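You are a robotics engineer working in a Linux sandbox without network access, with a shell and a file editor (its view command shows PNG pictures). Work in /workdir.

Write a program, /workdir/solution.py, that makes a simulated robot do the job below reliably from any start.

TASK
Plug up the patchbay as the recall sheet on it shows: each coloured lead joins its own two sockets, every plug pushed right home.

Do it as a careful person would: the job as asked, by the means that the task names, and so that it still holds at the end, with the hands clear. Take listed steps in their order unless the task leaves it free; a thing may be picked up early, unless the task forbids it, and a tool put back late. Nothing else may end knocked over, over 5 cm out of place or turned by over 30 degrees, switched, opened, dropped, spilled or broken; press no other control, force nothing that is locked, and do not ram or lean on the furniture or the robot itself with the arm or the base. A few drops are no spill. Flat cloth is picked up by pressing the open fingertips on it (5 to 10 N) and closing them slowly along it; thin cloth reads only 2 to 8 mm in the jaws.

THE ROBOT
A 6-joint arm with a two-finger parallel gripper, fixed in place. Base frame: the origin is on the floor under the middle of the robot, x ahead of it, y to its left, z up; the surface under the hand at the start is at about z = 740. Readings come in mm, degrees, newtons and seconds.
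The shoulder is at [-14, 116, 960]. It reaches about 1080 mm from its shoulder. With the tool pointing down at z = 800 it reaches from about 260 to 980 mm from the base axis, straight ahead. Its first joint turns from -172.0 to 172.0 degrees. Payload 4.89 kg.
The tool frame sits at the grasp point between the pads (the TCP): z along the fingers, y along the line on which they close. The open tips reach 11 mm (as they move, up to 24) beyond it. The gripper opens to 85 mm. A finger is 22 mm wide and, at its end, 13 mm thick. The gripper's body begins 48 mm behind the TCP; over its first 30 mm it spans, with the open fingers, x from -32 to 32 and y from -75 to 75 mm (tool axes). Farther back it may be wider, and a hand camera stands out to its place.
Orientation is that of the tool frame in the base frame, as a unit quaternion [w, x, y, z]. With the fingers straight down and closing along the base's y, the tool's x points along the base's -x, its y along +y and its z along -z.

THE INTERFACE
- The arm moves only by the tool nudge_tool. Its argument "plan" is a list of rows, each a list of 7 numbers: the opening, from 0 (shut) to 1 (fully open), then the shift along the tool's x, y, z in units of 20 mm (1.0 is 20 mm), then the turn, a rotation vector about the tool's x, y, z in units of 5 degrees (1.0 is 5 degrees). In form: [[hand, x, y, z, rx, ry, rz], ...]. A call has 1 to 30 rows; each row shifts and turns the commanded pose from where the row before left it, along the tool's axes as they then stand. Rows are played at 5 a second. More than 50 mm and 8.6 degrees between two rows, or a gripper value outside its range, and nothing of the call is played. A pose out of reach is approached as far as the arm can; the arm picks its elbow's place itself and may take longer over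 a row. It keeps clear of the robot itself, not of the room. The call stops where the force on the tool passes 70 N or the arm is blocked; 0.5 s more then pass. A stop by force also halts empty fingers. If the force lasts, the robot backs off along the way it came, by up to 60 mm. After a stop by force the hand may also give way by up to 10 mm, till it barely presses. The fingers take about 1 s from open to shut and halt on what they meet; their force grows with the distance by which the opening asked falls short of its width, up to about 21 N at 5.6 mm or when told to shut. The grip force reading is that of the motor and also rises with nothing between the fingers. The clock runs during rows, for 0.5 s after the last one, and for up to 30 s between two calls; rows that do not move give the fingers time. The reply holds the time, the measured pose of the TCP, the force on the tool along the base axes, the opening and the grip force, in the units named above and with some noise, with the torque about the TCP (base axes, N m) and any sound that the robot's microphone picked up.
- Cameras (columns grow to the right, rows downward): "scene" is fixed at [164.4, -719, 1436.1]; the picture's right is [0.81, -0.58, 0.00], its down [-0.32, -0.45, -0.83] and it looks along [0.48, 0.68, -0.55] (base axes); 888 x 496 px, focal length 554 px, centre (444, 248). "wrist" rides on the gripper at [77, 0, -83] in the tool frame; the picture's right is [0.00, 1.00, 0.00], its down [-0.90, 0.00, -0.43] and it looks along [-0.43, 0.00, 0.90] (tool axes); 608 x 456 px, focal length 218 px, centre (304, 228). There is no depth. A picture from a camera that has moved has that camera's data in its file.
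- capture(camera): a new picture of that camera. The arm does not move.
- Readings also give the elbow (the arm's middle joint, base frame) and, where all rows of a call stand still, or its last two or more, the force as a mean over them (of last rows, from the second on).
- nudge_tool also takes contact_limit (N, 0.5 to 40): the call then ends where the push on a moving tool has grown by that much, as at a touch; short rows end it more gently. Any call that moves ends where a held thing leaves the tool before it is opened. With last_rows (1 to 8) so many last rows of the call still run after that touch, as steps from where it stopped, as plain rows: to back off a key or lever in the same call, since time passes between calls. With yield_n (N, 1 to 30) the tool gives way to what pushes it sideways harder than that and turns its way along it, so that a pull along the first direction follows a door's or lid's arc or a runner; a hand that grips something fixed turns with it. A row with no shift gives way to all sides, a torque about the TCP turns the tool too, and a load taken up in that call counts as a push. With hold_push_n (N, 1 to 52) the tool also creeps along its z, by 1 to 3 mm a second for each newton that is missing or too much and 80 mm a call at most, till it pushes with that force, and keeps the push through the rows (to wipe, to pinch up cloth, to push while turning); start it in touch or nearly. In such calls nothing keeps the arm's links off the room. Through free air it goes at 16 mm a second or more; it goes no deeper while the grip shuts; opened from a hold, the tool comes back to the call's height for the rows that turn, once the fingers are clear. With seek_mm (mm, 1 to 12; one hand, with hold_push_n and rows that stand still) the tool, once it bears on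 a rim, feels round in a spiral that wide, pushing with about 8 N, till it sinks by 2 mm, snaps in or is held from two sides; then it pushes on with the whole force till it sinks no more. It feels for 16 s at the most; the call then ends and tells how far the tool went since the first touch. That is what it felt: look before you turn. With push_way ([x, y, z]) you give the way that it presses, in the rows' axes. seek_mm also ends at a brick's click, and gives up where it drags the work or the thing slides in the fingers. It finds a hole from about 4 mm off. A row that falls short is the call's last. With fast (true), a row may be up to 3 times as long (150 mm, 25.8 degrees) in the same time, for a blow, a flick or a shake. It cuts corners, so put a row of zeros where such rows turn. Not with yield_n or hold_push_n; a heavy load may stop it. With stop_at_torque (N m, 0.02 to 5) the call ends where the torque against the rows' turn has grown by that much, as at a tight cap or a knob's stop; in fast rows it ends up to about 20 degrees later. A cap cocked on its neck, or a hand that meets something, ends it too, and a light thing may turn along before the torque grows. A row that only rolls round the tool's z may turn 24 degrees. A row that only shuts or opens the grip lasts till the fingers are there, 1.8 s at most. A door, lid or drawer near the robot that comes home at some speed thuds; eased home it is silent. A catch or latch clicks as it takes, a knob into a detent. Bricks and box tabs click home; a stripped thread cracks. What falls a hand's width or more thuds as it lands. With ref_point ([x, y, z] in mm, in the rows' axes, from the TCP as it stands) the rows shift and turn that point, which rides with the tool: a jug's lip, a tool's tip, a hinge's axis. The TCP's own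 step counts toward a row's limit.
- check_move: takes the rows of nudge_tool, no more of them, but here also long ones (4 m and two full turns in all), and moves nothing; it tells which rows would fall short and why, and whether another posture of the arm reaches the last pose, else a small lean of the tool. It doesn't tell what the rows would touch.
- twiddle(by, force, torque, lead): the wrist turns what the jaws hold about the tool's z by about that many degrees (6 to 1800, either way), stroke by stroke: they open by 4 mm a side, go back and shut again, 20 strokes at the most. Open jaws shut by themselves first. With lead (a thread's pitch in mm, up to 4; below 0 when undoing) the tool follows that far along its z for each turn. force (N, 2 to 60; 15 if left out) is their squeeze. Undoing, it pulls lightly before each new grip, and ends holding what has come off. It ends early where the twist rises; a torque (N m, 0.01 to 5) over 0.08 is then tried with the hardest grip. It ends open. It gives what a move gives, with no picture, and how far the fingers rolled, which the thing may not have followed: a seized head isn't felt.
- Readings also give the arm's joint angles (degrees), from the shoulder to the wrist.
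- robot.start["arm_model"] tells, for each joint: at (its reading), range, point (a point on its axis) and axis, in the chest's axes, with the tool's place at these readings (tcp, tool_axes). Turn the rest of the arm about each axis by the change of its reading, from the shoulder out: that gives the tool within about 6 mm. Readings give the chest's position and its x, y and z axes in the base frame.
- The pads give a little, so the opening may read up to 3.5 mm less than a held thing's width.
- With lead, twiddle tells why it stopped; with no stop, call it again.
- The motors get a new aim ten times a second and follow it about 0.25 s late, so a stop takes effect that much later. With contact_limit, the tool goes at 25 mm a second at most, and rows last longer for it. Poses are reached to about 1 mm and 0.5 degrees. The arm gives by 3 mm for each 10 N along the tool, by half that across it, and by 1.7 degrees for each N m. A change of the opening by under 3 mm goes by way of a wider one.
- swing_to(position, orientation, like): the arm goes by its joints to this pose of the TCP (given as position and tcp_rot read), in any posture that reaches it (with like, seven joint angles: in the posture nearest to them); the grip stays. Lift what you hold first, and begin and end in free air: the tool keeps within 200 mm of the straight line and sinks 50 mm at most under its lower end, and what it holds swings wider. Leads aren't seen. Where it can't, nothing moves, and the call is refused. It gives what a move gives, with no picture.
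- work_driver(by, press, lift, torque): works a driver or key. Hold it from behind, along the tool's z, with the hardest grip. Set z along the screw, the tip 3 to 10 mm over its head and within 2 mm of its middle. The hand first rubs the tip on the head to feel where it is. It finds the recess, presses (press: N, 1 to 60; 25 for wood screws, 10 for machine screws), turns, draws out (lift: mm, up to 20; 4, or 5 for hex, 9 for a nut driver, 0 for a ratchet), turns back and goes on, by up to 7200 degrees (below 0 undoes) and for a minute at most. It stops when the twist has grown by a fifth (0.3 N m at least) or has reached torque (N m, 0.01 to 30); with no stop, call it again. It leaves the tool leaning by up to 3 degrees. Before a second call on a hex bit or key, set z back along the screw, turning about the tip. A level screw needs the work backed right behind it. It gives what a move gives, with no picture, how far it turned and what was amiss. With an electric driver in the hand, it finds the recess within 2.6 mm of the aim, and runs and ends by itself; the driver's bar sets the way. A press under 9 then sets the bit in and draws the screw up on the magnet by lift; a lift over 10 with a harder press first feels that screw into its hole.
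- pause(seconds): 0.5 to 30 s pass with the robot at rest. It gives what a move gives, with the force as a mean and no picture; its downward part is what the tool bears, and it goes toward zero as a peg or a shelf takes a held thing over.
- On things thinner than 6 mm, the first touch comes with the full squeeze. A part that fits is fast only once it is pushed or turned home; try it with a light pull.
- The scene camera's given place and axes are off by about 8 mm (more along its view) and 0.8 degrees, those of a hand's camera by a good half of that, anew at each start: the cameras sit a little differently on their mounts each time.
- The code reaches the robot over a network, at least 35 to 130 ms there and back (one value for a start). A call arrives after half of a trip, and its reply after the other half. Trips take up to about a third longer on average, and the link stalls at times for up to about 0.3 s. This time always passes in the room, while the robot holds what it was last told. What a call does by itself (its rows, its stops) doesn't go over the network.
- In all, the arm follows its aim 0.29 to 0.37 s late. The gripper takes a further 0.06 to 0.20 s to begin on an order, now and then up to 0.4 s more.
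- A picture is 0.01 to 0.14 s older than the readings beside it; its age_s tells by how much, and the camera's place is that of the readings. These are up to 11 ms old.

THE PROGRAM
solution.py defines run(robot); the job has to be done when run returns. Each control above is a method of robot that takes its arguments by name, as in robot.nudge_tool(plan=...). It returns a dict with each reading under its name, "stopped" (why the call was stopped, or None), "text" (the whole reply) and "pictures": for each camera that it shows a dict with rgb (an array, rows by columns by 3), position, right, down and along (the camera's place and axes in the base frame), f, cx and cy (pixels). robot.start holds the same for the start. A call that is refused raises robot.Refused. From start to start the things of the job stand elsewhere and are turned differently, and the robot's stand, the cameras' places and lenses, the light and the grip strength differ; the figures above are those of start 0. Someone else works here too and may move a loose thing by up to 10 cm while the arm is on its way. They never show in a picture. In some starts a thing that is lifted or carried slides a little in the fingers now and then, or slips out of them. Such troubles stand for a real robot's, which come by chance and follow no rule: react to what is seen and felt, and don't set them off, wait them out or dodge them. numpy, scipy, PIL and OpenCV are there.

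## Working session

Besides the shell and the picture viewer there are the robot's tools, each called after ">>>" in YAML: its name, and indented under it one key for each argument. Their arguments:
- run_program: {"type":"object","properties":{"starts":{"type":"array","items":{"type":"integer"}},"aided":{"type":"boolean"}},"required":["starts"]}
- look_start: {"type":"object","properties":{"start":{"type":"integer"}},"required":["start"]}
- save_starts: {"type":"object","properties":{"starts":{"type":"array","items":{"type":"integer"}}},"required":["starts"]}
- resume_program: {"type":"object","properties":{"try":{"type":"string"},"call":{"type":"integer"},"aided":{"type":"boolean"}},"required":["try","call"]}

Start 0 reads:
t: 0.0
position: [409.5, 382.9, 1158.9]
tcp_rot: [0.0, 0.0, 1.0, 0.0]
ft_force: [-0.5, 0.2, 0.1]
ft_torque: [-0.01, 0.01, -0.02]
grip_width: 85.2
gripper_force: 0.0
joint angles: [32.6, 1.2, 0.0, 86.4, 87.7, 90.0, 32.6]
elbow: [61.0, 9.9, 1386.6]
chest position: [-0.0, 0.1, 960.1]
chest axes: [[1.0, 0.0, 0.0], [0.0, 1.0, 0.0], [0.0, 0.0, 1.0]]
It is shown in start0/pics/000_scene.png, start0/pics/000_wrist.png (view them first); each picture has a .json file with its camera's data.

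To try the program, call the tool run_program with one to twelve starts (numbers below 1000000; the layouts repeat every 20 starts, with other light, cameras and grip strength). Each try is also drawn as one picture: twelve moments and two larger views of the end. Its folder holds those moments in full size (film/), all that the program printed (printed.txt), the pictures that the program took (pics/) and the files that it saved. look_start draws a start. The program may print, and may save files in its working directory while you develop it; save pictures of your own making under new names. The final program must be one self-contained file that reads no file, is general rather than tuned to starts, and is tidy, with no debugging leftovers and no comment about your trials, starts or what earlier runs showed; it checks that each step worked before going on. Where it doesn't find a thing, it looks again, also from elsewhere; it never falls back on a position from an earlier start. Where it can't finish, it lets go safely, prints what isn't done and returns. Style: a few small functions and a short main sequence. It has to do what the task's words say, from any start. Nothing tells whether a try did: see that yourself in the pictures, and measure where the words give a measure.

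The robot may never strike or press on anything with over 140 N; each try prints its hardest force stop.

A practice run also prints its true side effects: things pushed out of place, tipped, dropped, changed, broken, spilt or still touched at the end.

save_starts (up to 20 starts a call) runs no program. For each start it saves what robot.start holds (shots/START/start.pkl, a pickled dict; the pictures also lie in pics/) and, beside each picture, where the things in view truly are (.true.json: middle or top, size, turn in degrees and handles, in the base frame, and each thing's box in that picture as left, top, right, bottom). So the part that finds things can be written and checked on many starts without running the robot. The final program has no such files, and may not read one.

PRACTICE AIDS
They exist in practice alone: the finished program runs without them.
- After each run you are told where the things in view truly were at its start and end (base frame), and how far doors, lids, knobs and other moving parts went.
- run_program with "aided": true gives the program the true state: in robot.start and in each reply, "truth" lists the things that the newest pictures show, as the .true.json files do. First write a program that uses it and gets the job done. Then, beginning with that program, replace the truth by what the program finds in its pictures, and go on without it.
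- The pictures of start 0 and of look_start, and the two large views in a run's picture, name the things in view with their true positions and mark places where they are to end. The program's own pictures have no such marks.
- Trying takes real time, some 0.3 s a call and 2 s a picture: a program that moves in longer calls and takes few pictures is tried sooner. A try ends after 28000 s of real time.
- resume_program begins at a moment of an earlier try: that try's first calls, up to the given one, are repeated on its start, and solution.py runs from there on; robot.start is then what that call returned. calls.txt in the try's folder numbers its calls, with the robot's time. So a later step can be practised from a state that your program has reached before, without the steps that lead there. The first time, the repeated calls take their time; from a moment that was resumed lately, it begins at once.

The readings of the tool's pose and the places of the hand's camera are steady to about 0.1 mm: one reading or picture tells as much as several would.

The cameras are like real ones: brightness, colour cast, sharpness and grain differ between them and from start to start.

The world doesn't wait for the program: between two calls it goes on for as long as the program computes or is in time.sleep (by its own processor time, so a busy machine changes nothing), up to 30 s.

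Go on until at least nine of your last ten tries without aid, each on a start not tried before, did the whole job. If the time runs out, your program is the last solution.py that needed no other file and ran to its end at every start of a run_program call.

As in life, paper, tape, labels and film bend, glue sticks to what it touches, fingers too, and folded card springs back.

```bash
cd /workdir; ls -laR . | head -50; cat start0/pics/*.json; nproc; free -g; python3 -c "import cv2, scipy, numpy; print(cv2.__version__, scipy.__version__, numpy.__version__)"
```

```text
.:
total 16
drwxr-xr-x  4 agent agent 4096 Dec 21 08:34 .
drwxr-xr-x 22 root  root  4096 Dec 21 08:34 ..
drwxr-xr-x  2 agent agent 4096 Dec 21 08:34 pics
drwxr-xr-x  3 agent agent 4096 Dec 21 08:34 start0

./pics:
total 8
drwxr-xr-x 2 agent agent 4096 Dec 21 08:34 .
drwxr-xr-x 4 agent agent 4096 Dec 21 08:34 ..

./start0:
total 12
drwxr-xr-x 3 agent agent 4096 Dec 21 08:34 .
drwxr-xr-x 4 agent agent 4096 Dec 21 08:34 ..
drwxr-xr-x 2 agent agent 4096 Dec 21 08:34 pics

./start0/pics:
total 1020
drwxr-xr-x 2 agent agent   4096 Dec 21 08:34 .
drwxr-xr-x 3 agent agent   4096 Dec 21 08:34 ..
-rw-r--r-- 1 agent agent    195 Jan  1  1970 000_scene.json
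-rw-r--r-- 1 agent agent 635305 Jan  1  1970 000_scene.png
-rw-r--r-- 1 agent agent    192 Jan  1  1970 000_wrist.json
-rw-r--r-- 1 agent agent 386285 Jan  1  1970 000_wrist.png
{"position": [164.4, -719.0, 1436.1], "right": [0.815, -0.5794, 0.0], "down": [-0.3215, -0.4522, -0.832], "along": [0.4821, 0.6781, -0.5548], "f": 554.1, "cx": 444.0, "cy": 248.0, "age_s": 0.014}{"position": [332.7, 383.2, 1241.7], "right": [-0.0018, 1.0, 0.001], "down": [0.9021, 0.0011, 0.4316], "along": [0.4316, 0.0017, -0.9021], "f": 218.2, "cx": 304.0, "cy": 228.0, "age_s": 0.024}2
               total        used        free      shared  buff/cache   available
Mem:               3           0           3           0           0           3
Swap:              0           0           0
4.12.0 1.16.1 2.3.5
```

View /workdir/start0/pics/000_scene.png

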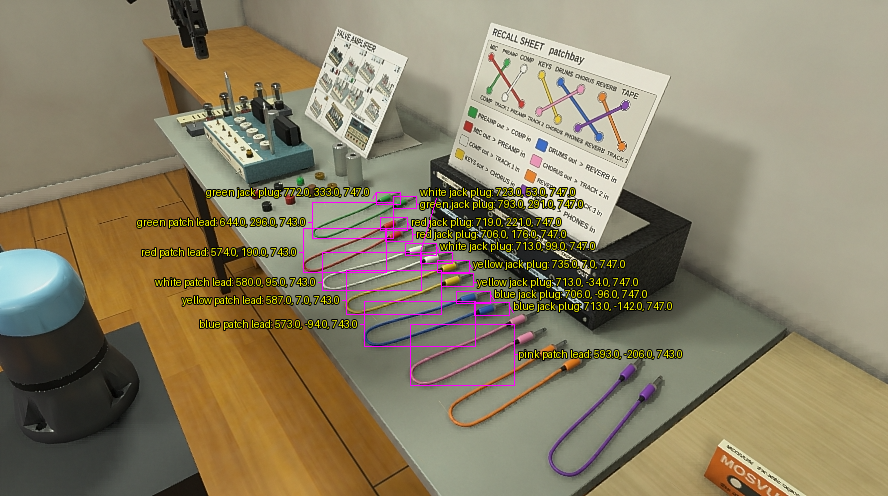

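View /workdir/start0/pics/000_wrist.png

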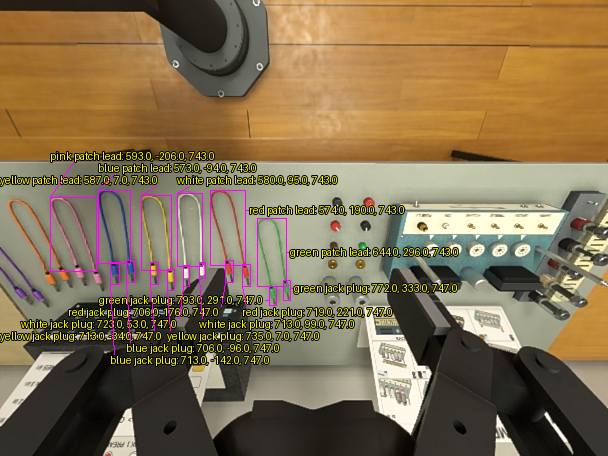

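>>> save_starts:
  starts: [0,1,2,3,4,5,6,7,8,9,10,11,12,13,14,15,16,17,18,19]

```text
shots/0: start.pkl, pics/000_scene.true.json, pics/000_wrist.true.json
shots/1: start.pkl, pics/000_scene.true.json, pics/000_wrist.true.json
shots/2: start.pkl, pics/000_scene.true.json, pics/000_wrist.true.json
shots/3: start.pkl, pics/000_scene.true.json, pics/000_wrist.true.json
shots/4: start.pkl, pics/000_scene.true.json, pics/000_wrist.true.json
shots/5: start.pkl, pics/000_scene.true.json, pics/000_wrist.true.json
shots/6: start.pkl, pics/000_scene.true.json, pics/000_wrist.true.json
shots/7: start.pkl, pics/000_scene.true.json, pics/000_wrist.true.json
shots/8: start.pkl, pics/000_scene.true.json, pics/000_wrist.true.json
shots/9: start.pkl, pics/000_scene.true.json, pics/000_wrist.true.json
shots/10: start.pkl, pics/000_scene.true.json, pics/000_wrist.true.json
shots/11: start.pkl, pics/000_scene.true.json, pics/000_wrist.true.json
shots/12: start.pkl, pics/000_scene.true.json, pics/000_wrist.true.json
shots/13: start.pkl, pics/000_scene.true.json, pics/000_wrist.true.json
shots/14: start.pkl, pics/000_scene.true.json, pics/000_wrist.true.json
shots/15: start.pkl, pics/000_scene.true.json, pics/000_wrist.true.json
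shots/16: start.pkl, pics/000_scene.true.json, pics/000_wrist.true.json
shots/17: start.pkl, pics/000_scene.true.json, pics/000_wrist.true.json
shots/18: start.pkl, pics/000_scene.true.json, pics/000_wrist.true.json
shots/19: start.pkl, pics/000_scene.true.json, pics/000_wrist.true.json
```

```bash
cd /workdir; ls -R shots/0; python3 -c "
import pickle, json
d=pickle.load(open('shots/0/start.pkl','rb'))
for k,v in d.items():
    if k=='pictures':
        for c,p in v.items(): print(c,{a:(b if a!='rgb' else b.shape) for a,b in p.items()})
    else: print(k,v)
t=json.load(open('shots/0/pics/000_scene.true.json'))
print(type(t))
for x in (t if isinstance(t,list) else t.items()): print(x)
"
```

```text
shots/0:
pics
start.pkl

shots/0/pics:
000_scene.json
000_scene.png
000_scene.true.json
000_wrist.json
000_wrist.png
000_wrist.true.json
stopped None
text t: 0.0
position: [409.5, 382.9, 1158.9]
tcp_rot: [0.0, 0.0, 1.0, 0.0]
ft_force: [-0.5, 0.2, 0.1]
ft_torque: [-0.01, 0.01, -0.02]
grip_width: 85.2
gripper_force: 0.0
joint angles: [32.6, 1.2, 0.0, 86.4, 87.7, 90.0, 32.6]
elbow: [61.0, 9.9, 1386.6]
chest position: [-0.0, 0.1, 960.1]
chest axes: [[1.0, 0.0, 0.0], [0.0, 1.0, 0.0], [0.0, 0.0, 1.0]]
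t 0.0
position [409.5, 382.9, 1158.9]
tcp_rot [0.0, 0.0, 1.0, 0.0]
ft_force [-0.5, 0.2, 0.1]
ft_torque [-0.01, 0.01, -0.02]
grip_width 85.2
gripper_force 0.0
joint angles [32.6, 1.2, 0.0, 86.4, 87.7, 90.0, 32.6]
elbow [61.0, 9.9, 1386.6]
chest position [-0.0, 0.1, 960.1]
chest axes [[1.0, 0.0, 0.0], [0.0, 1.0, 0.0], [0.0, 0.0, 1.0]]
scene {'position': array([ 164.4, -719. , 1436.1]), 'right': array([ 0.815 , -0.5794,  0.    ]), 'down': array([-0.3215, -0.4522, -0.832 ]), 'along': array([ 0.4821,  0.6781, -0.5548]), 'f': 554.1, 'cx': 444.0, 'cy': 248.0, 'age_s': 0.014, 'rgb': (496, 888, 3)}
wrist {'position': array([ 332.7,  383.2, 1241.7]), 'right': array([-0.0018,  1.    ,  0.001 ]), 'down': array([0.9021, 0.0011, 0.4316]), 'along': array([ 0.4316,  0.0017, -0.9021]), 'f': 218.2, 'cx': 304.0, 'cy': 228.0, 'age_s': 0.024, 'rgb': (456, 608, 3)}
arm_model {'at': [32.63, 1.22, 0.0, 86.43, 87.66, 90.0, 32.63], 'range': [[-170.0, 170.0], [-95.0, 112.0], [0.0, 0.0], [2.0, 164.0], [-66.0, 273.0], [-170.0, 170.0], [-175.0, 175.0]], 'point': [[60.0, 0.0, 0.0], [-14.4, 116.2, 0.0], [-14.4, 116.2, 0.0], [63.9, 10.8, 424.9], [393.7, 222.0, 441.0], [325.2, 328.9, 441.0], [409.4, 382.9, 341.0]], 'axis': [[0.0, 0.0, 1.0], [-0.5393, 0.8421, 0.0], [0.0, 0.0, 0.0], [-0.5393, 0.8421, 0.0], [0.5393, -0.8421, 0.0], [-0.8421, -0.5393, -0.0001], [0.0001, 0.0, -1.0]], 'slides': [False, False, False, False, False, False, False], 'tcp': [409.4, 382.9, 198.9], 'tool_axes': [[-1.0, 0.0, -0.0001], [0.0, 1.0, 0.0], [0.0001, 0.0, -1.0]]}
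<class 'dict'>
('time_s', 0.0)
('things', [{'name': 'green patch lead', 'centre': [644.0, 296.0, 743.0], 'corners': [[555.0, 304.0, 743.0], [557.0, 272.0, 743.0], [758.0, 287.0, 747.0], [737.0, 329.0, 747.0]], 'top_z': 747.0, 'box': [312, 202, 393, 238]}, {'name': 'green jack plug', 'centre': [772.0, 333.0, 747.0], 'size': [14.0, 14.0, 74.0], 'yaw': -84.0, 'tilt': 90, 'foot_top_z': [740.0, 754.0], 'box': [376, 192, 400, 204]}, {'name': 'green jack plug', 'centre': [793.0, 291.0, 747.0], 'size': [14.0, 14.0, 74.0], 'yaw': -84.0, 'tilt': 90, 'foot_top_z': [740.0, 754.0], 'box': [393, 196, 416, 208]}, {'name': 'red patch lead', 'centre': [574.0, 190.0, 743.0], 'corners': [[484.0, 198.0, 743.0], [487.0, 166.0, 743.0], [671.0, 174.0, 747.0], [684.0, 219.0, 747.0]], 'top_z': 747.0, 'box': [303, 228, 386, 272]}, {'name': 'red jack plug', 'centre': [719.0, 221.0, 747.0], 'size': [14.0, 14.0, 74.0], 'yaw': -86.0, 'tilt': 90, 'foot_top_z': [740.0, 754.0], 'box': [380, 217, 407, 230]}, {'name': 'red jack plug', 'centre': [706.0, 176.0, 747.0], 'size': [14.0, 14.0, 74.0], 'yaw': -86.0, 'tilt': 90, 'foot_top_z': [740.0, 754.0], 'box': [385, 228, 412, 241]}, {'name': 'white patch lead', 'centre': [580.0, 95.0, 743.0], 'corners': [[490.0, 93.0, 743.0], [688.0, 58.0, 747.0], [679.0, 104.0, 747.0], [496.0, 125.0, 743.0]], 'top_z': 747.0, 'box': [322, 252, 421, 290]}, {'name': 'white jack plug', 'centre': [713.0, 99.0, 747.0], 'size': [14.0, 14.0, 74.0], 'yaw': -98.0, 'tilt': 90, 'foot_top_z': [740.0, 754.0], 'box': [405, 243, 436, 255]}, {'name': 'white jack plug', 'centre': [723.0, 53.0, 747.0], 'size': [14.0, 14.0, 74.0], 'yaw': -98.0, 'tilt': 90, 'foot_top_z': [740.0, 754.0], 'box': [420, 252, 452, 263]}, {'name': 'yellow patch lead', 'centre': [587.0, 7.0, 743.0], 'corners': [[497.0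, 2.0, 743.0], [679.0, -29.0, 747.0], [701.0, 12.0, 747.0], [501.0, 34.0, 743.0]], 'top_z': 747.0, 'box': [346, 270, 441, 314]}, {'name': 'yellow jack plug', 'centre': [735.0, 7.0, 747.0], 'size': [14.0, 14.0, 74.0], 'yaw': -98.0, 'tilt': 90, 'foot_top_z': [740.0, 754.0], 'box': [437, 260, 469, 272]}, {'name': 'yellow jack plug', 'centre': [713.0, -34.0, 747.0], 'size': [14.0, 14.0, 74.0], 'yaw': -98.0, 'tilt': 90, 'foot_top_z': [740.0, 754.0], 'box': [441, 273, 473, 286]}, {'name': 'blue patch lead', 'centre': [573.0, -94.0, 743.0], 'corners': [[483.0, -91.0, 743.0], [679.0, -136.0, 747.0], [672.0, -89.0, 747.0], [490.0, -60.0, 743.0]], 'top_z': 747.0, 'box': [364, 301, 475, 346]}, {'name': 'blue jack plug', 'centre': [706.0, -96.0, 747.0], 'size': [14.0, 14.0, 74.0], 'yaw': -101.0, 'tilt': 90, 'foot_top_z': [740.0, 754.0], 'box': [456, 291, 490, 303]}, {'name': 'blue jack plug', 'centre': [713.0, -142.0, 747.0], 'size': [14.0, 14.0, 74.0], 'yaw': -101.0, 'tilt': 90, 'foot_top_z': [740.0, 754.0], 'box': [474, 302, 509, 315]}, {'name': 'pink patch lead', 'centre': [593.0, -206.0, 743.0], 'corners': [[504.0, -217.0, 743.0], [687.0, -237.0, 747.0], [706.0, -195.0, 747.0], [505.0, -184.0, 743.0]], 'top_z': 747.0, 'box': [410, 324, 514, 385]}])
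```

```bash
cd /workdir; mkdir -p tmp; python3 -c "
import pickle, json, cv2, numpy as np
ims=[]
for s in range(20):
    d=pickle.load(open(f'shots/{s}/start.pkl','rb'))
    p=d['pictures']
    print(s,d['position'],d['tcp_rot'],p['scene']['position'],p['scene']['f'],p['scene']['rgb'].shape,p['wrist']['f'],p['wrist']['rgb'].shape, d['arm_model']['point'][0], d['chest position'])
    im=p['scene']['rgb'][:,:,::-1].copy()
    im=cv2.resize(im,(888,496))
    cv2.putText(im,str(s),(10,30),0,1,(0,255,255),2)
    ims.append(im)
for k in range(5):
    a=ims[4*k:4*k+4]
    cv2.imwrite(f'tmp/m{k}.png',np.vstack([np.hstack(a[:2]),np.hstack(a[2:])]))
    
for s in range(20):
  names=set()
  for c in ('scene','wrist'):
    t=json.load(open(f'shots/{s}/pics/000_{c}.true.json'))
    names|={x['name'] for x in t['things']}
  print(s,sorted(names))
"
```

```text
0 [409.5, 382.9, 1158.9] [0.0, 0.0, 1.0, 0.0] [ 164.4 -719.  1436.1] 554.1 (496, 888, 3) 218.2 (456, 608, 3) [60.0, 0.0, 0.0] [-0.0, 0.1, 960.1]
1 [410.9, -276.9, 1103.1] [0.0, 0.0, 1.0, 0.0] [  47.6  646.5 1155.2] 620.7 (496, 888, 3) 218.2 (456, 608, 3) [60.0, 0.0, 0.0] [-0.0, -0.1, 959.9]
2 [438.6, -187.3, 1131.2] [0.0, -0.001, 1.0, -0.001] [-441.5 -909.2 1425. ] 681.4 (496, 888, 3) 218.2 (456, 608, 3) [60.0, 0.0, 0.0] [-0.0, 0.1, 960.2]
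3 [533.4, -282.7, 1146.6] [0.0, 0.0, 1.0, 0.0] [ -12.8 -770.4 1481.7] 556.7 (496, 888, 3) 218.2 (456, 608, 3) [60.0, 0.0, 0.0] [-0.3, 0.1, 960.0]
4 [561.2, -5.0, 1124.9] [0.0, -0.001, 1.0, 0.0] [ 248.4 -634.5 1619.9] 581.0 (496, 888, 3) 218.2 (456, 608, 3) [60.0, 0.0, 0.0] [0.0, 0.0, 960.1]
5 [275.5, -474.1, 1154.6] [0.0, 0.0, 1.0, 0.0] [  51.   490.9 1251.8] 651.6 (496, 888, 3) 218.2 (456, 608, 3) [60.0, 0.0, 0.0] [-0.1, 0.1, 960.1]
6 [440.0, -392.9, 1097.1] [0.0, 0.0, 1.0, 0.0] [-110.6 -636.2 1283.1] 602.6 (496, 888, 3) 218.2 (456, 608, 3) [60.0, 0.0, 0.0] [-0.0, 0.2, 959.9]
7 [485.4, 104.4, 1097.4] [0.0, 0.0, 1.0, 0.0] [-184.3  727.2 1311.2] 681.4 (496, 888, 3) 218.2 (456, 608, 3) [60.0, 0.0, 0.0] [-0.0, -0.0, 959.9]
8 [455.4, -156.9, 1074.1] [0.0, -0.001, 1.0, 0.0] [ -31.2  948.8 1369.6] 681.4 (496, 888, 3) 218.2 (456, 608, 3) [60.0, 0.0, 0.0] [0.1, -0.0, 960.0]
9 [462.6, -316.3, 1168.0] [0.0, 0.0, 1.0, 0.0] [ -80.7 -754.8 1213.7] 647.5 (496, 888, 3) 218.2 (456, 608, 3) [60.0, 0.0, 0.0] [-0.0, 0.0, 959.9]
10 [371.3, -420.0, 1136.3] [0.0, 0.0, 1.0, -0.001] [  -12.6 -1184.9  1203.1] 681.4 (496, 888, 3) 218.2 (456, 608, 3) [60.0, 0.0, 0.0] [-0.1, -0.1, 960.0]
11 [439.8, 211.2, 1128.6] [0.001, 0.0, 1.0, 0.0] [-167.9 -828.8 1126.5] 675.4 (496, 888, 3) 218.2 (456, 608, 3) [60.0, 0.0, 0.0] [-0.1, 0.0, 960.0]
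12 [529.1, 24.5, 1086.8] [0.0, 0.0, 1.0, 0.0] [-164.3 -680.1 1138.1] 596.1 (496, 888, 3) 218.2 (456, 608, 3) [60.0, 0.0, 0.0] [-0.1, 0.0, 959.9]
13 [530.2, 231.5, 1099.3] [0.0, 0.0, 1.0, 0.0] [-123.4 -462.6 1575.7] 598.4 (496, 888, 3) 218.2 (456, 608, 3) [60.0, 0.0, 0.0] [0.0, -0.0, 960.0]
14 [566.0, 260.4, 1137.6] [0.0, 0.0, 1.0, 0.0] [  19.2  591.8 1410.8] 533.3 (496, 888, 3) 218.2 (456, 608, 3) [60.0, 0.0, 0.0] [-0.0, -0.0, 960.0]
15 [555.7, -74.5, 1160.1] [0.0, 0.0, 1.0, 0.0] [  -52.2 -1203.5  1450.4] 681.4 (496, 888, 3) 218.2 (456, 608, 3) [60.0, 0.0, 0.0] [-0.1, 0.1, 960.1]
16 [509.6, 78.5, 1073.3] [0.0, 0.0, 1.0, 0.0] [  37.6 -843.1 1412.4] 480.4 (496, 888, 3) 218.2 (456, 608, 3) [60.0, 0.0, 0.0] [0.0, 0.0, 959.9]
17 [426.6, 250.4, 1107.1] [0.0, 0.0, 1.0, 0.0] [  30.7 -907.  1240.1] 583.1 (496, 888, 3) 218.2 (456, 608, 3) [60.0, 0.0, 0.0] [0.0, 0.1, 960.0]
18 [558.4, -48.1, 1086.9] [0.0, 0.0, 1.0, 0.0] [ -63.8 -688.8 1335.4] 580.7 (496, 888, 3) 218.2 (456, 608, 3) [60.0, 0.0, 0.0] [-0.0, -0.1, 960.1]
19 [519.3, 79.1, 1148.2] [0.001, 0.0, 1.0, 0.001] [  34.2 -753.7 1218.2] 503.6 (496, 888, 3) 218.2 (456, 608, 3) [60.0, 0.0, 0.0] [-0.1, 0.2, 960.1]
0 ['blue jack plug', 'blue patch lead', 'green jack plug', 'green patch lead', 'pink patch lead', 'red jack plug', 'red patch lead', 'white jack plug', 'white patch lead', 'yellow jack plug', 'yellow patch lead']
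1 ['blue jack plug', 'blue patch lead', 'green jack plug', 'green patch lead', 'pink patch lead', 'red jack plug', 'red patch lead', 'white jack plug', 'white patch lead', 'yellow jack plug', 'yellow patch lead']
2 ['blue jack plug', 'blue patch lead', 'green jack plug', 'green patch lead', 'pink patch lead', 'red jack plug', 'red patch lead', 'white jack plug', 'white patch lead', 'yellow jack plug', 'yellow patch lead']
3 ['blue jack plug', 'blue patch lead', 'green jack plug', 'green patch lead', 'pink patch lead', 'red jack plug', 'red patch lead', 'white jack plug', 'white patch lead', 'yellow jack plug', 'yellow patch lead']
4 ['blue jack plug', 'blue patch lead', 'green jack plug', 'green patch lead', 'pink patch lead', 'red jack plug', 'red patch lead', 'white jack plug', 'white patch lead', 'yellow jack plug', 'yellow patch lead']
5 ['blue jack plug', 'blue patch lead', 'green jack plug', 'green patch lead', 'pink patch lead', 'red jack plug', 'red patch lead', 'white jack plug', 'white patch lead', 'yellow jack plug', 'yellow patch lead']
6 ['blue jack plug', 'blue patch lead', 'green jack plug', 'green patch lead', 'pink patch lead', 'red jack plug', 'red patch lead', 'white jack plug', 'white patch lead', 'yellow jack plug', 'yellow patch lead']
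7 ['blue jack plug', 'blue patch lead', 'green jack plug', 'green patch lead', 'pink patch lead', 'red jack plug', 'red patch lead', 'white jack plug', 'white patch lead', 'yellow jack plug', 'yellow patch lead']
8 ['blue jack plug', 'blue patch lead', 'green jack plug', 'green patch lead', 'pink patch lead', 'red jack plug', 'red patch lead', 'white jack plug', 'white patch lead', 'yellow jack plug', 'yellow patch lead']
9 ['blue jack plug', 'blue patch lead', 'green jack plug', 'green patch lead', 'pink patch lead', 'red jack plug', 'red patch lead', 'white jack plug', 'white patch lead', 'yellow jack plug', 'yellow patch lead']
10 ['blue jack plug', 'blue patch lead', 'green jack plug', 'green patch lead', 'pink patch lead', 'red jack plug', 'red patch lead', 'white jack plug', 'white patch lead', 'yellow jack plug', 'yellow patch lead']
11 ['blue jack plug', 'blue patch lead', 'green jack plug', 'green patch lead', 'pink patch lead', 'red jack plug', 'red patch lead', 'white jack plug', 'white patch lead', 'yellow jack plug', 'yellow patch lead']
12 ['blue jack plug', 'blue patch lead', 'green jack plug', 'green patch lead', 'pink patch lead', 'red jack plug', 'red patch lead', 'white jack plug', 'white patch lead', 'yellow jack plug', 'yellow patch lead']
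13 ['blue jack plug', 'blue patch lead', 'green jack plug', 'green patch lead', 'pink patch lead', 'red jack plug', 'red patch lead', 'white jack plug', 'white patch lead', 'yellow jack plug', 'yellow patch lead']
14 ['blue jack plug', 'blue patch lead', 'green jack plug', 'green patch lead', 'pink patch lead', 'red jack plug', 'red patch lead', 'white jack plug', 'white patch lead', 'yellow jack plug', 'yellow patch lead']
15 ['blue jack plug', 'blue patch lead', 'green jack plug', 'green patch lead', 'pink patch lead', 'red jack plug', 'red patch lead', 'white jack plug', 'white patch lead', 'yellow jack plug', 'yellow patch lead']
16 ['blue jack plug', 'blue patch lead', 'green jack plug', 'green patch lead', 'pink patch lead', 'red jack plug', 'red patch lead', 'white jack plug', 'white patch lead', 'yellow jack plug', 'yellow patch lead']
17 ['blue jack plug', 'blue patch lead', 'green jack plug', 'green patch lead', 'pink patch lead', 'red jack plug', 'red patch lead', 'white jack plug', 'white patch lead', 'yellow jack plug', 'yellow patch lead']
18 ['blue jack plug', 'blue patch lead', 'green jack plug', 'green patch lead', 'pink patch lead', 'red jack plug', 'red patch lead', 'white jack plug', 'white patch lead', 'yellow jack plug', 'yellow patch lead']
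19 ['blue jack plug', 'blue patch lead', 'green jack plug', 'green patch lead', 'pink patch lead', 'red jack plug', 'red patch lead', 'white jack plug', 'white patch lead', 'yellow jack plug', 'yellow patch lead']
```

View /workdir/tmp/m0.png

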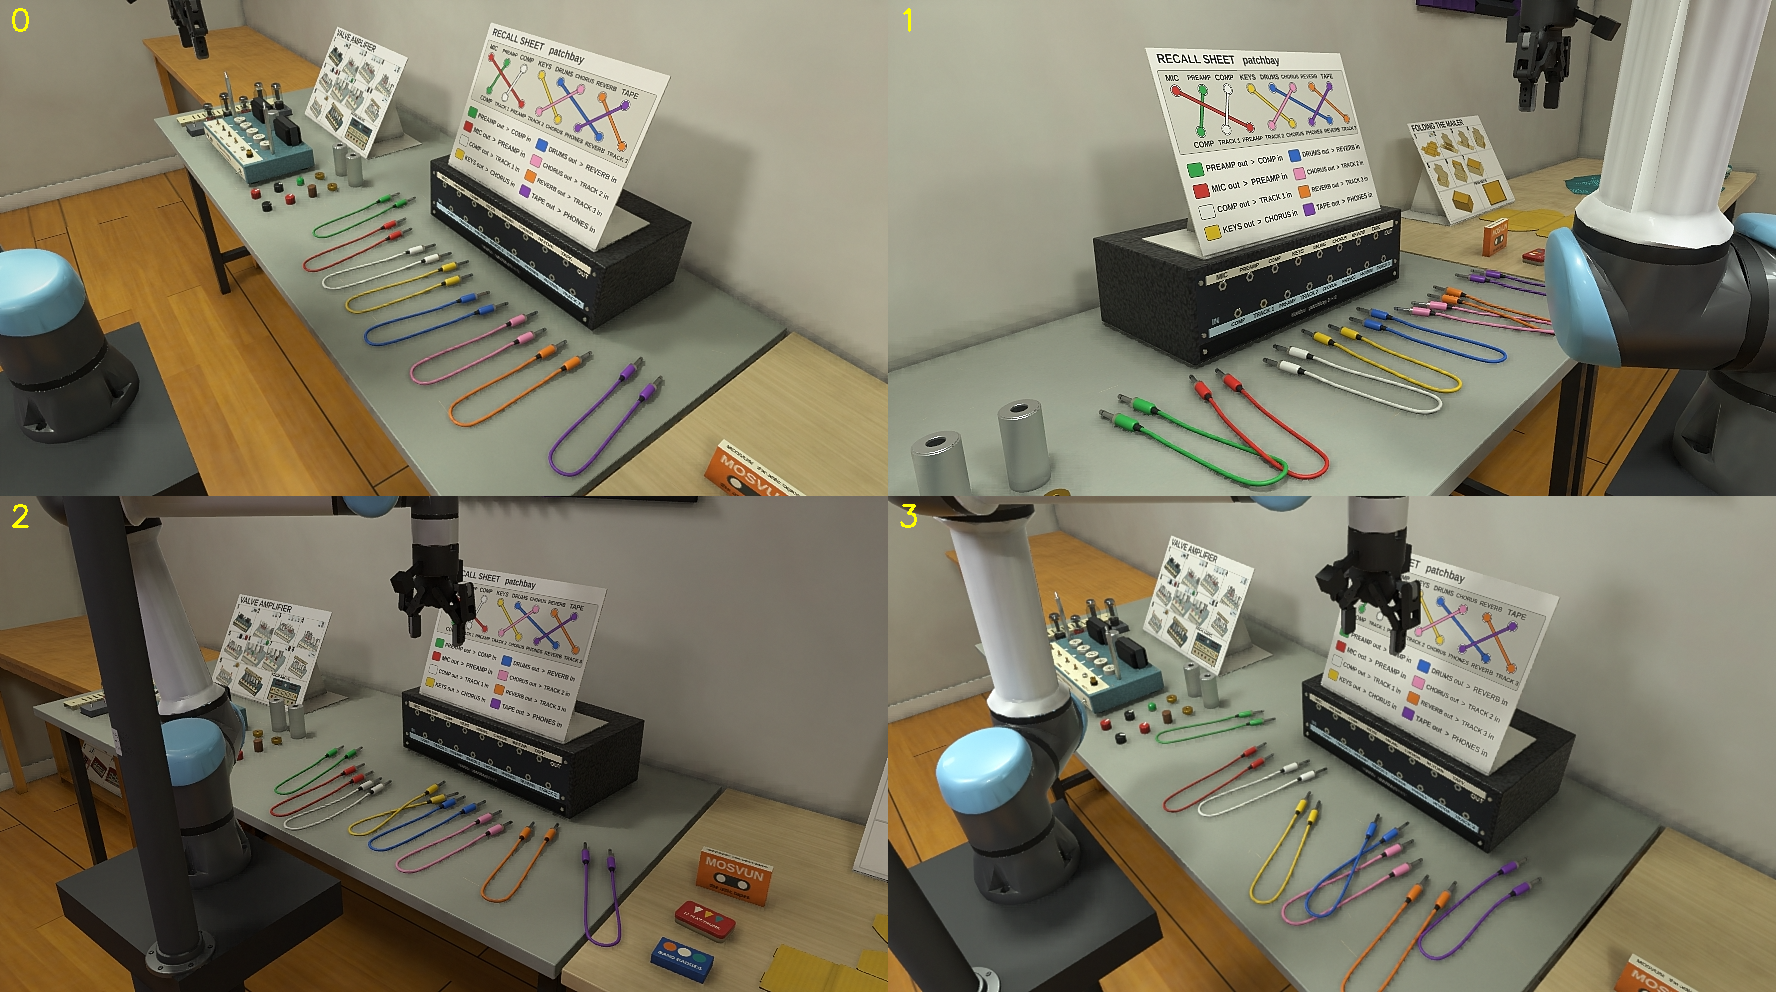

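View /workdir/tmp/m1.png

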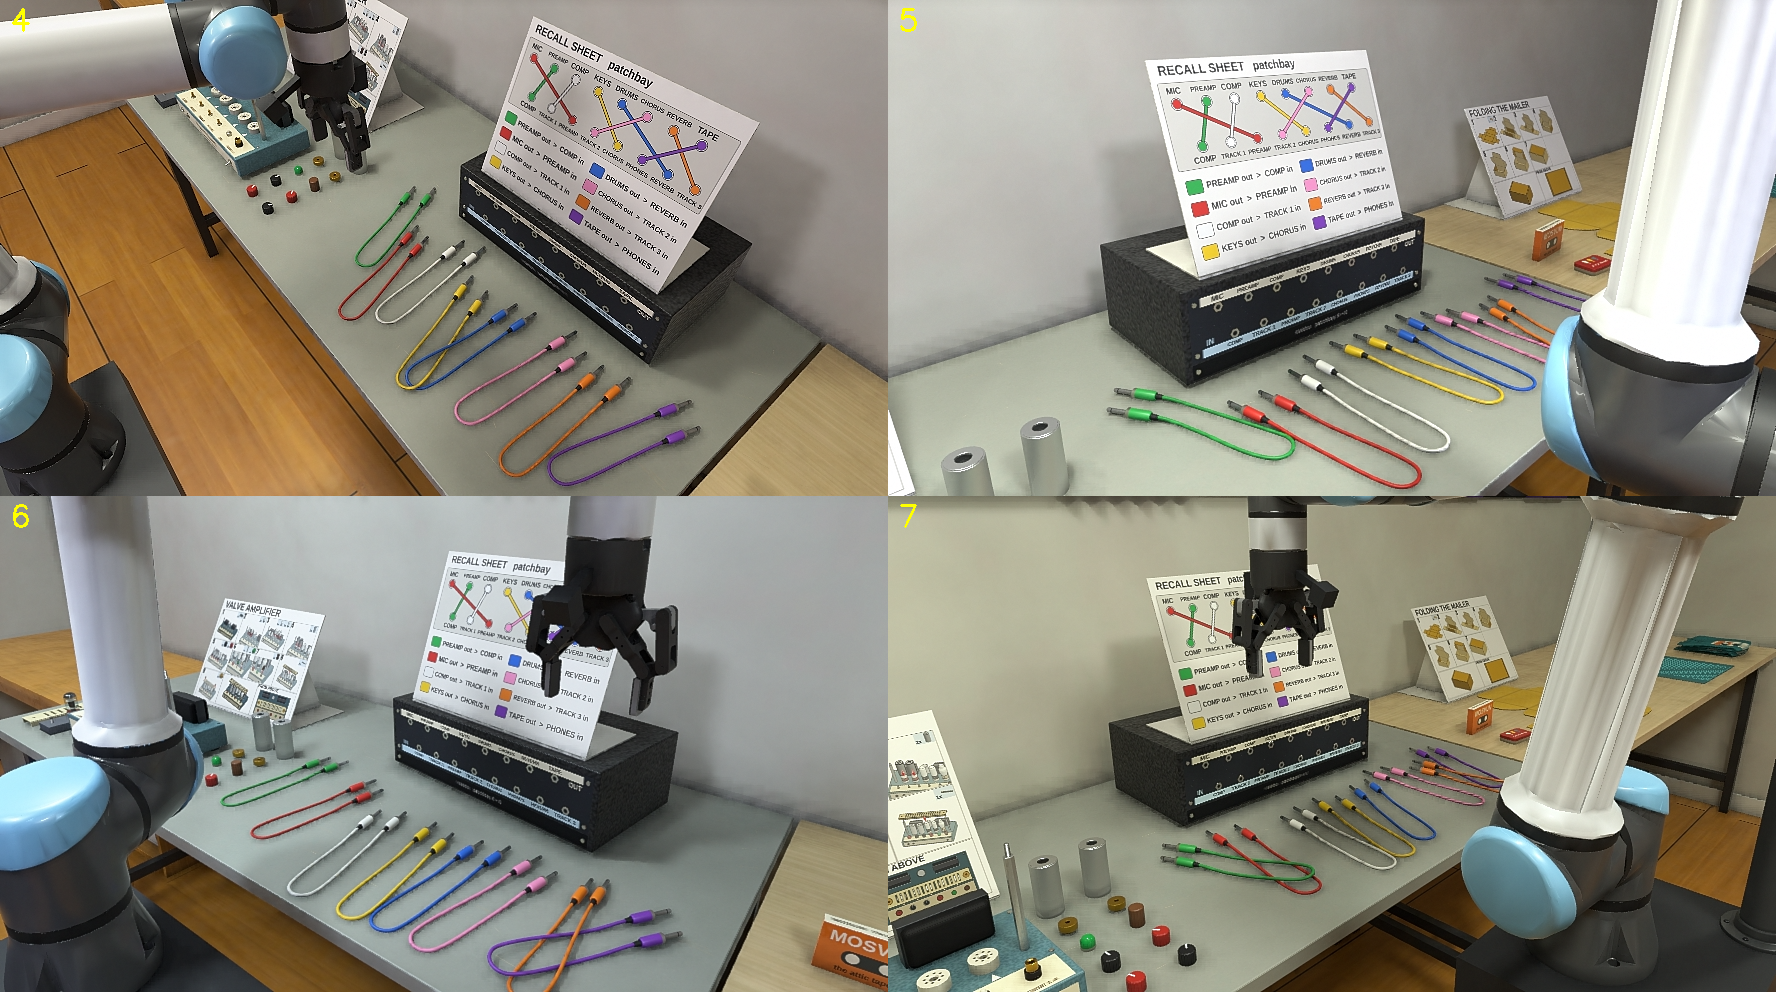

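View /workdir/tmp/m2.png

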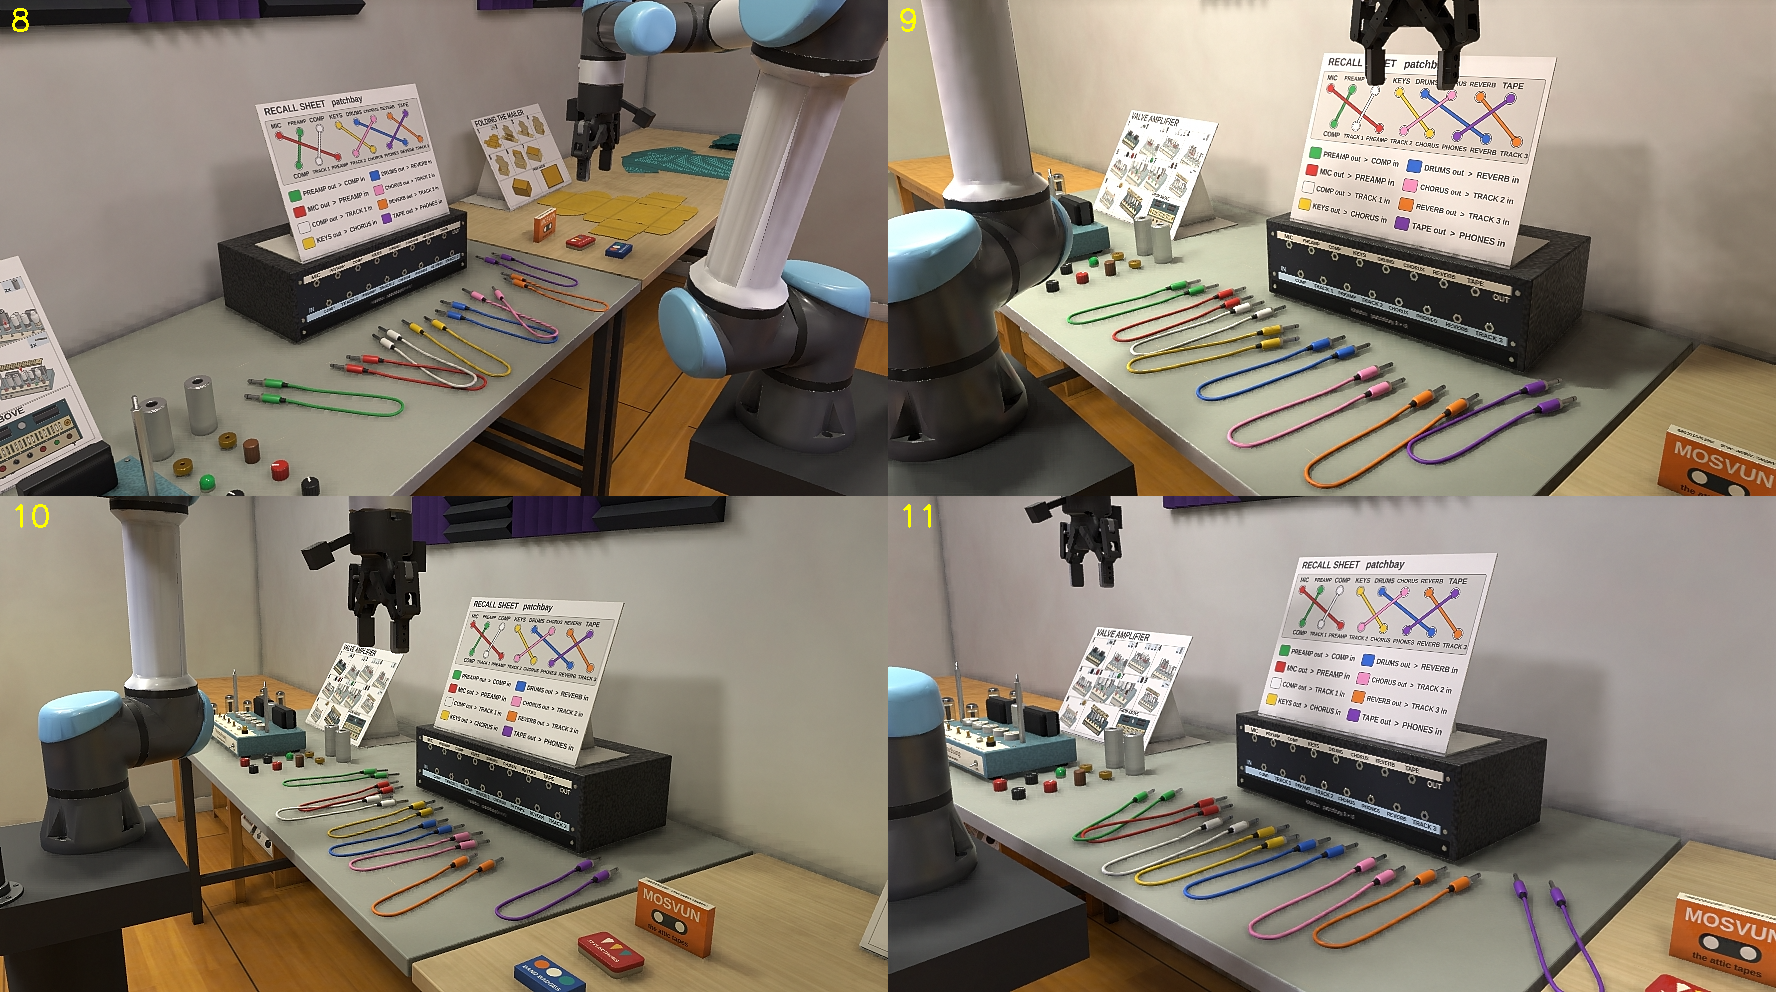

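View /workdir/tmp/m3.png

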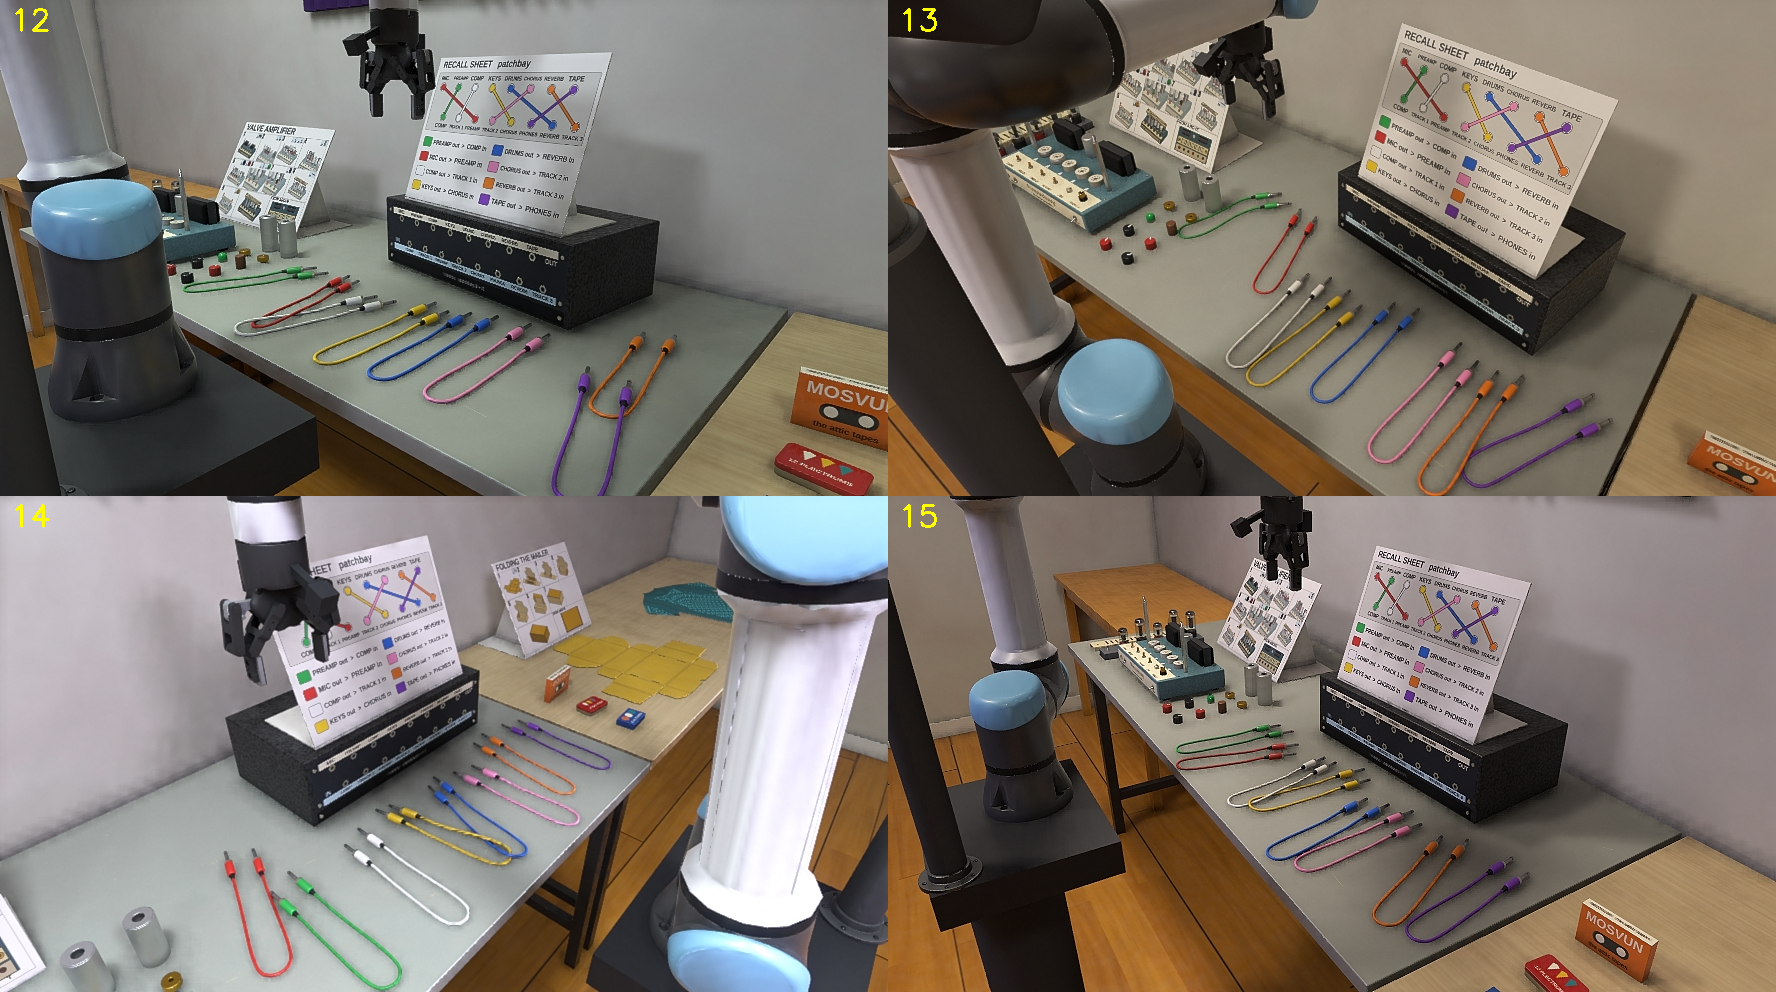

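View /workdir/tmp/m4.png

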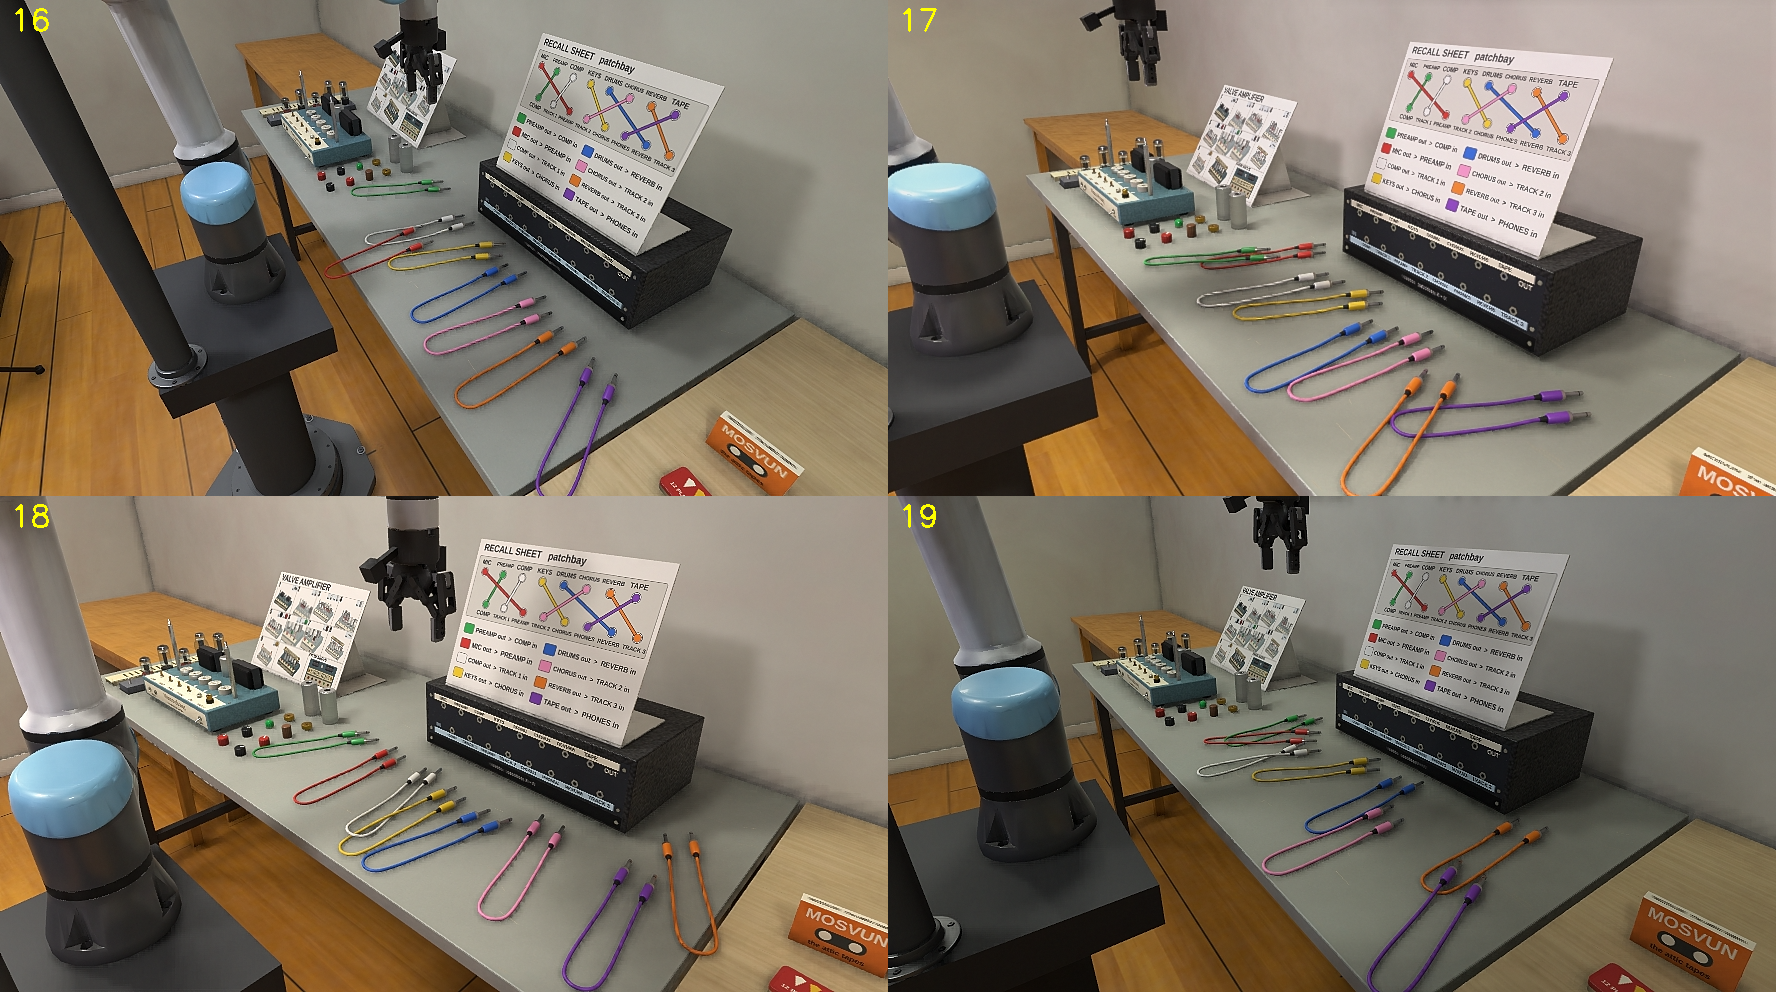

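>>> look_start:
  start: 1

```text
t: 0.0
position: [410.9, -276.9, 1103.1]
tcp_rot: [0.0, 0.0, 1.0, 0.0]
ft_force: [0.0, 0.4, -0.3]
ft_torque: [-0.04, -0.01, -0.02]
grip_width: 85.1
gripper_force: 0.1
joint angles: [-55.7, -8.7, 0.0, 103.8, 95.1, 90.0, -55.8]
elbow: [31.5, 55.9, 1380.3]
chest position: [-0.0, -0.1, 959.9]
chest axes: [[1.0, 0.0004, 0.0], [-0.0004, 1.0, 0.0], [0.0, 0.0, 1.0]]
pictures: runs/002_start1/pics/000_scene.png, runs/002_start1/pics/000_wrist.png
```

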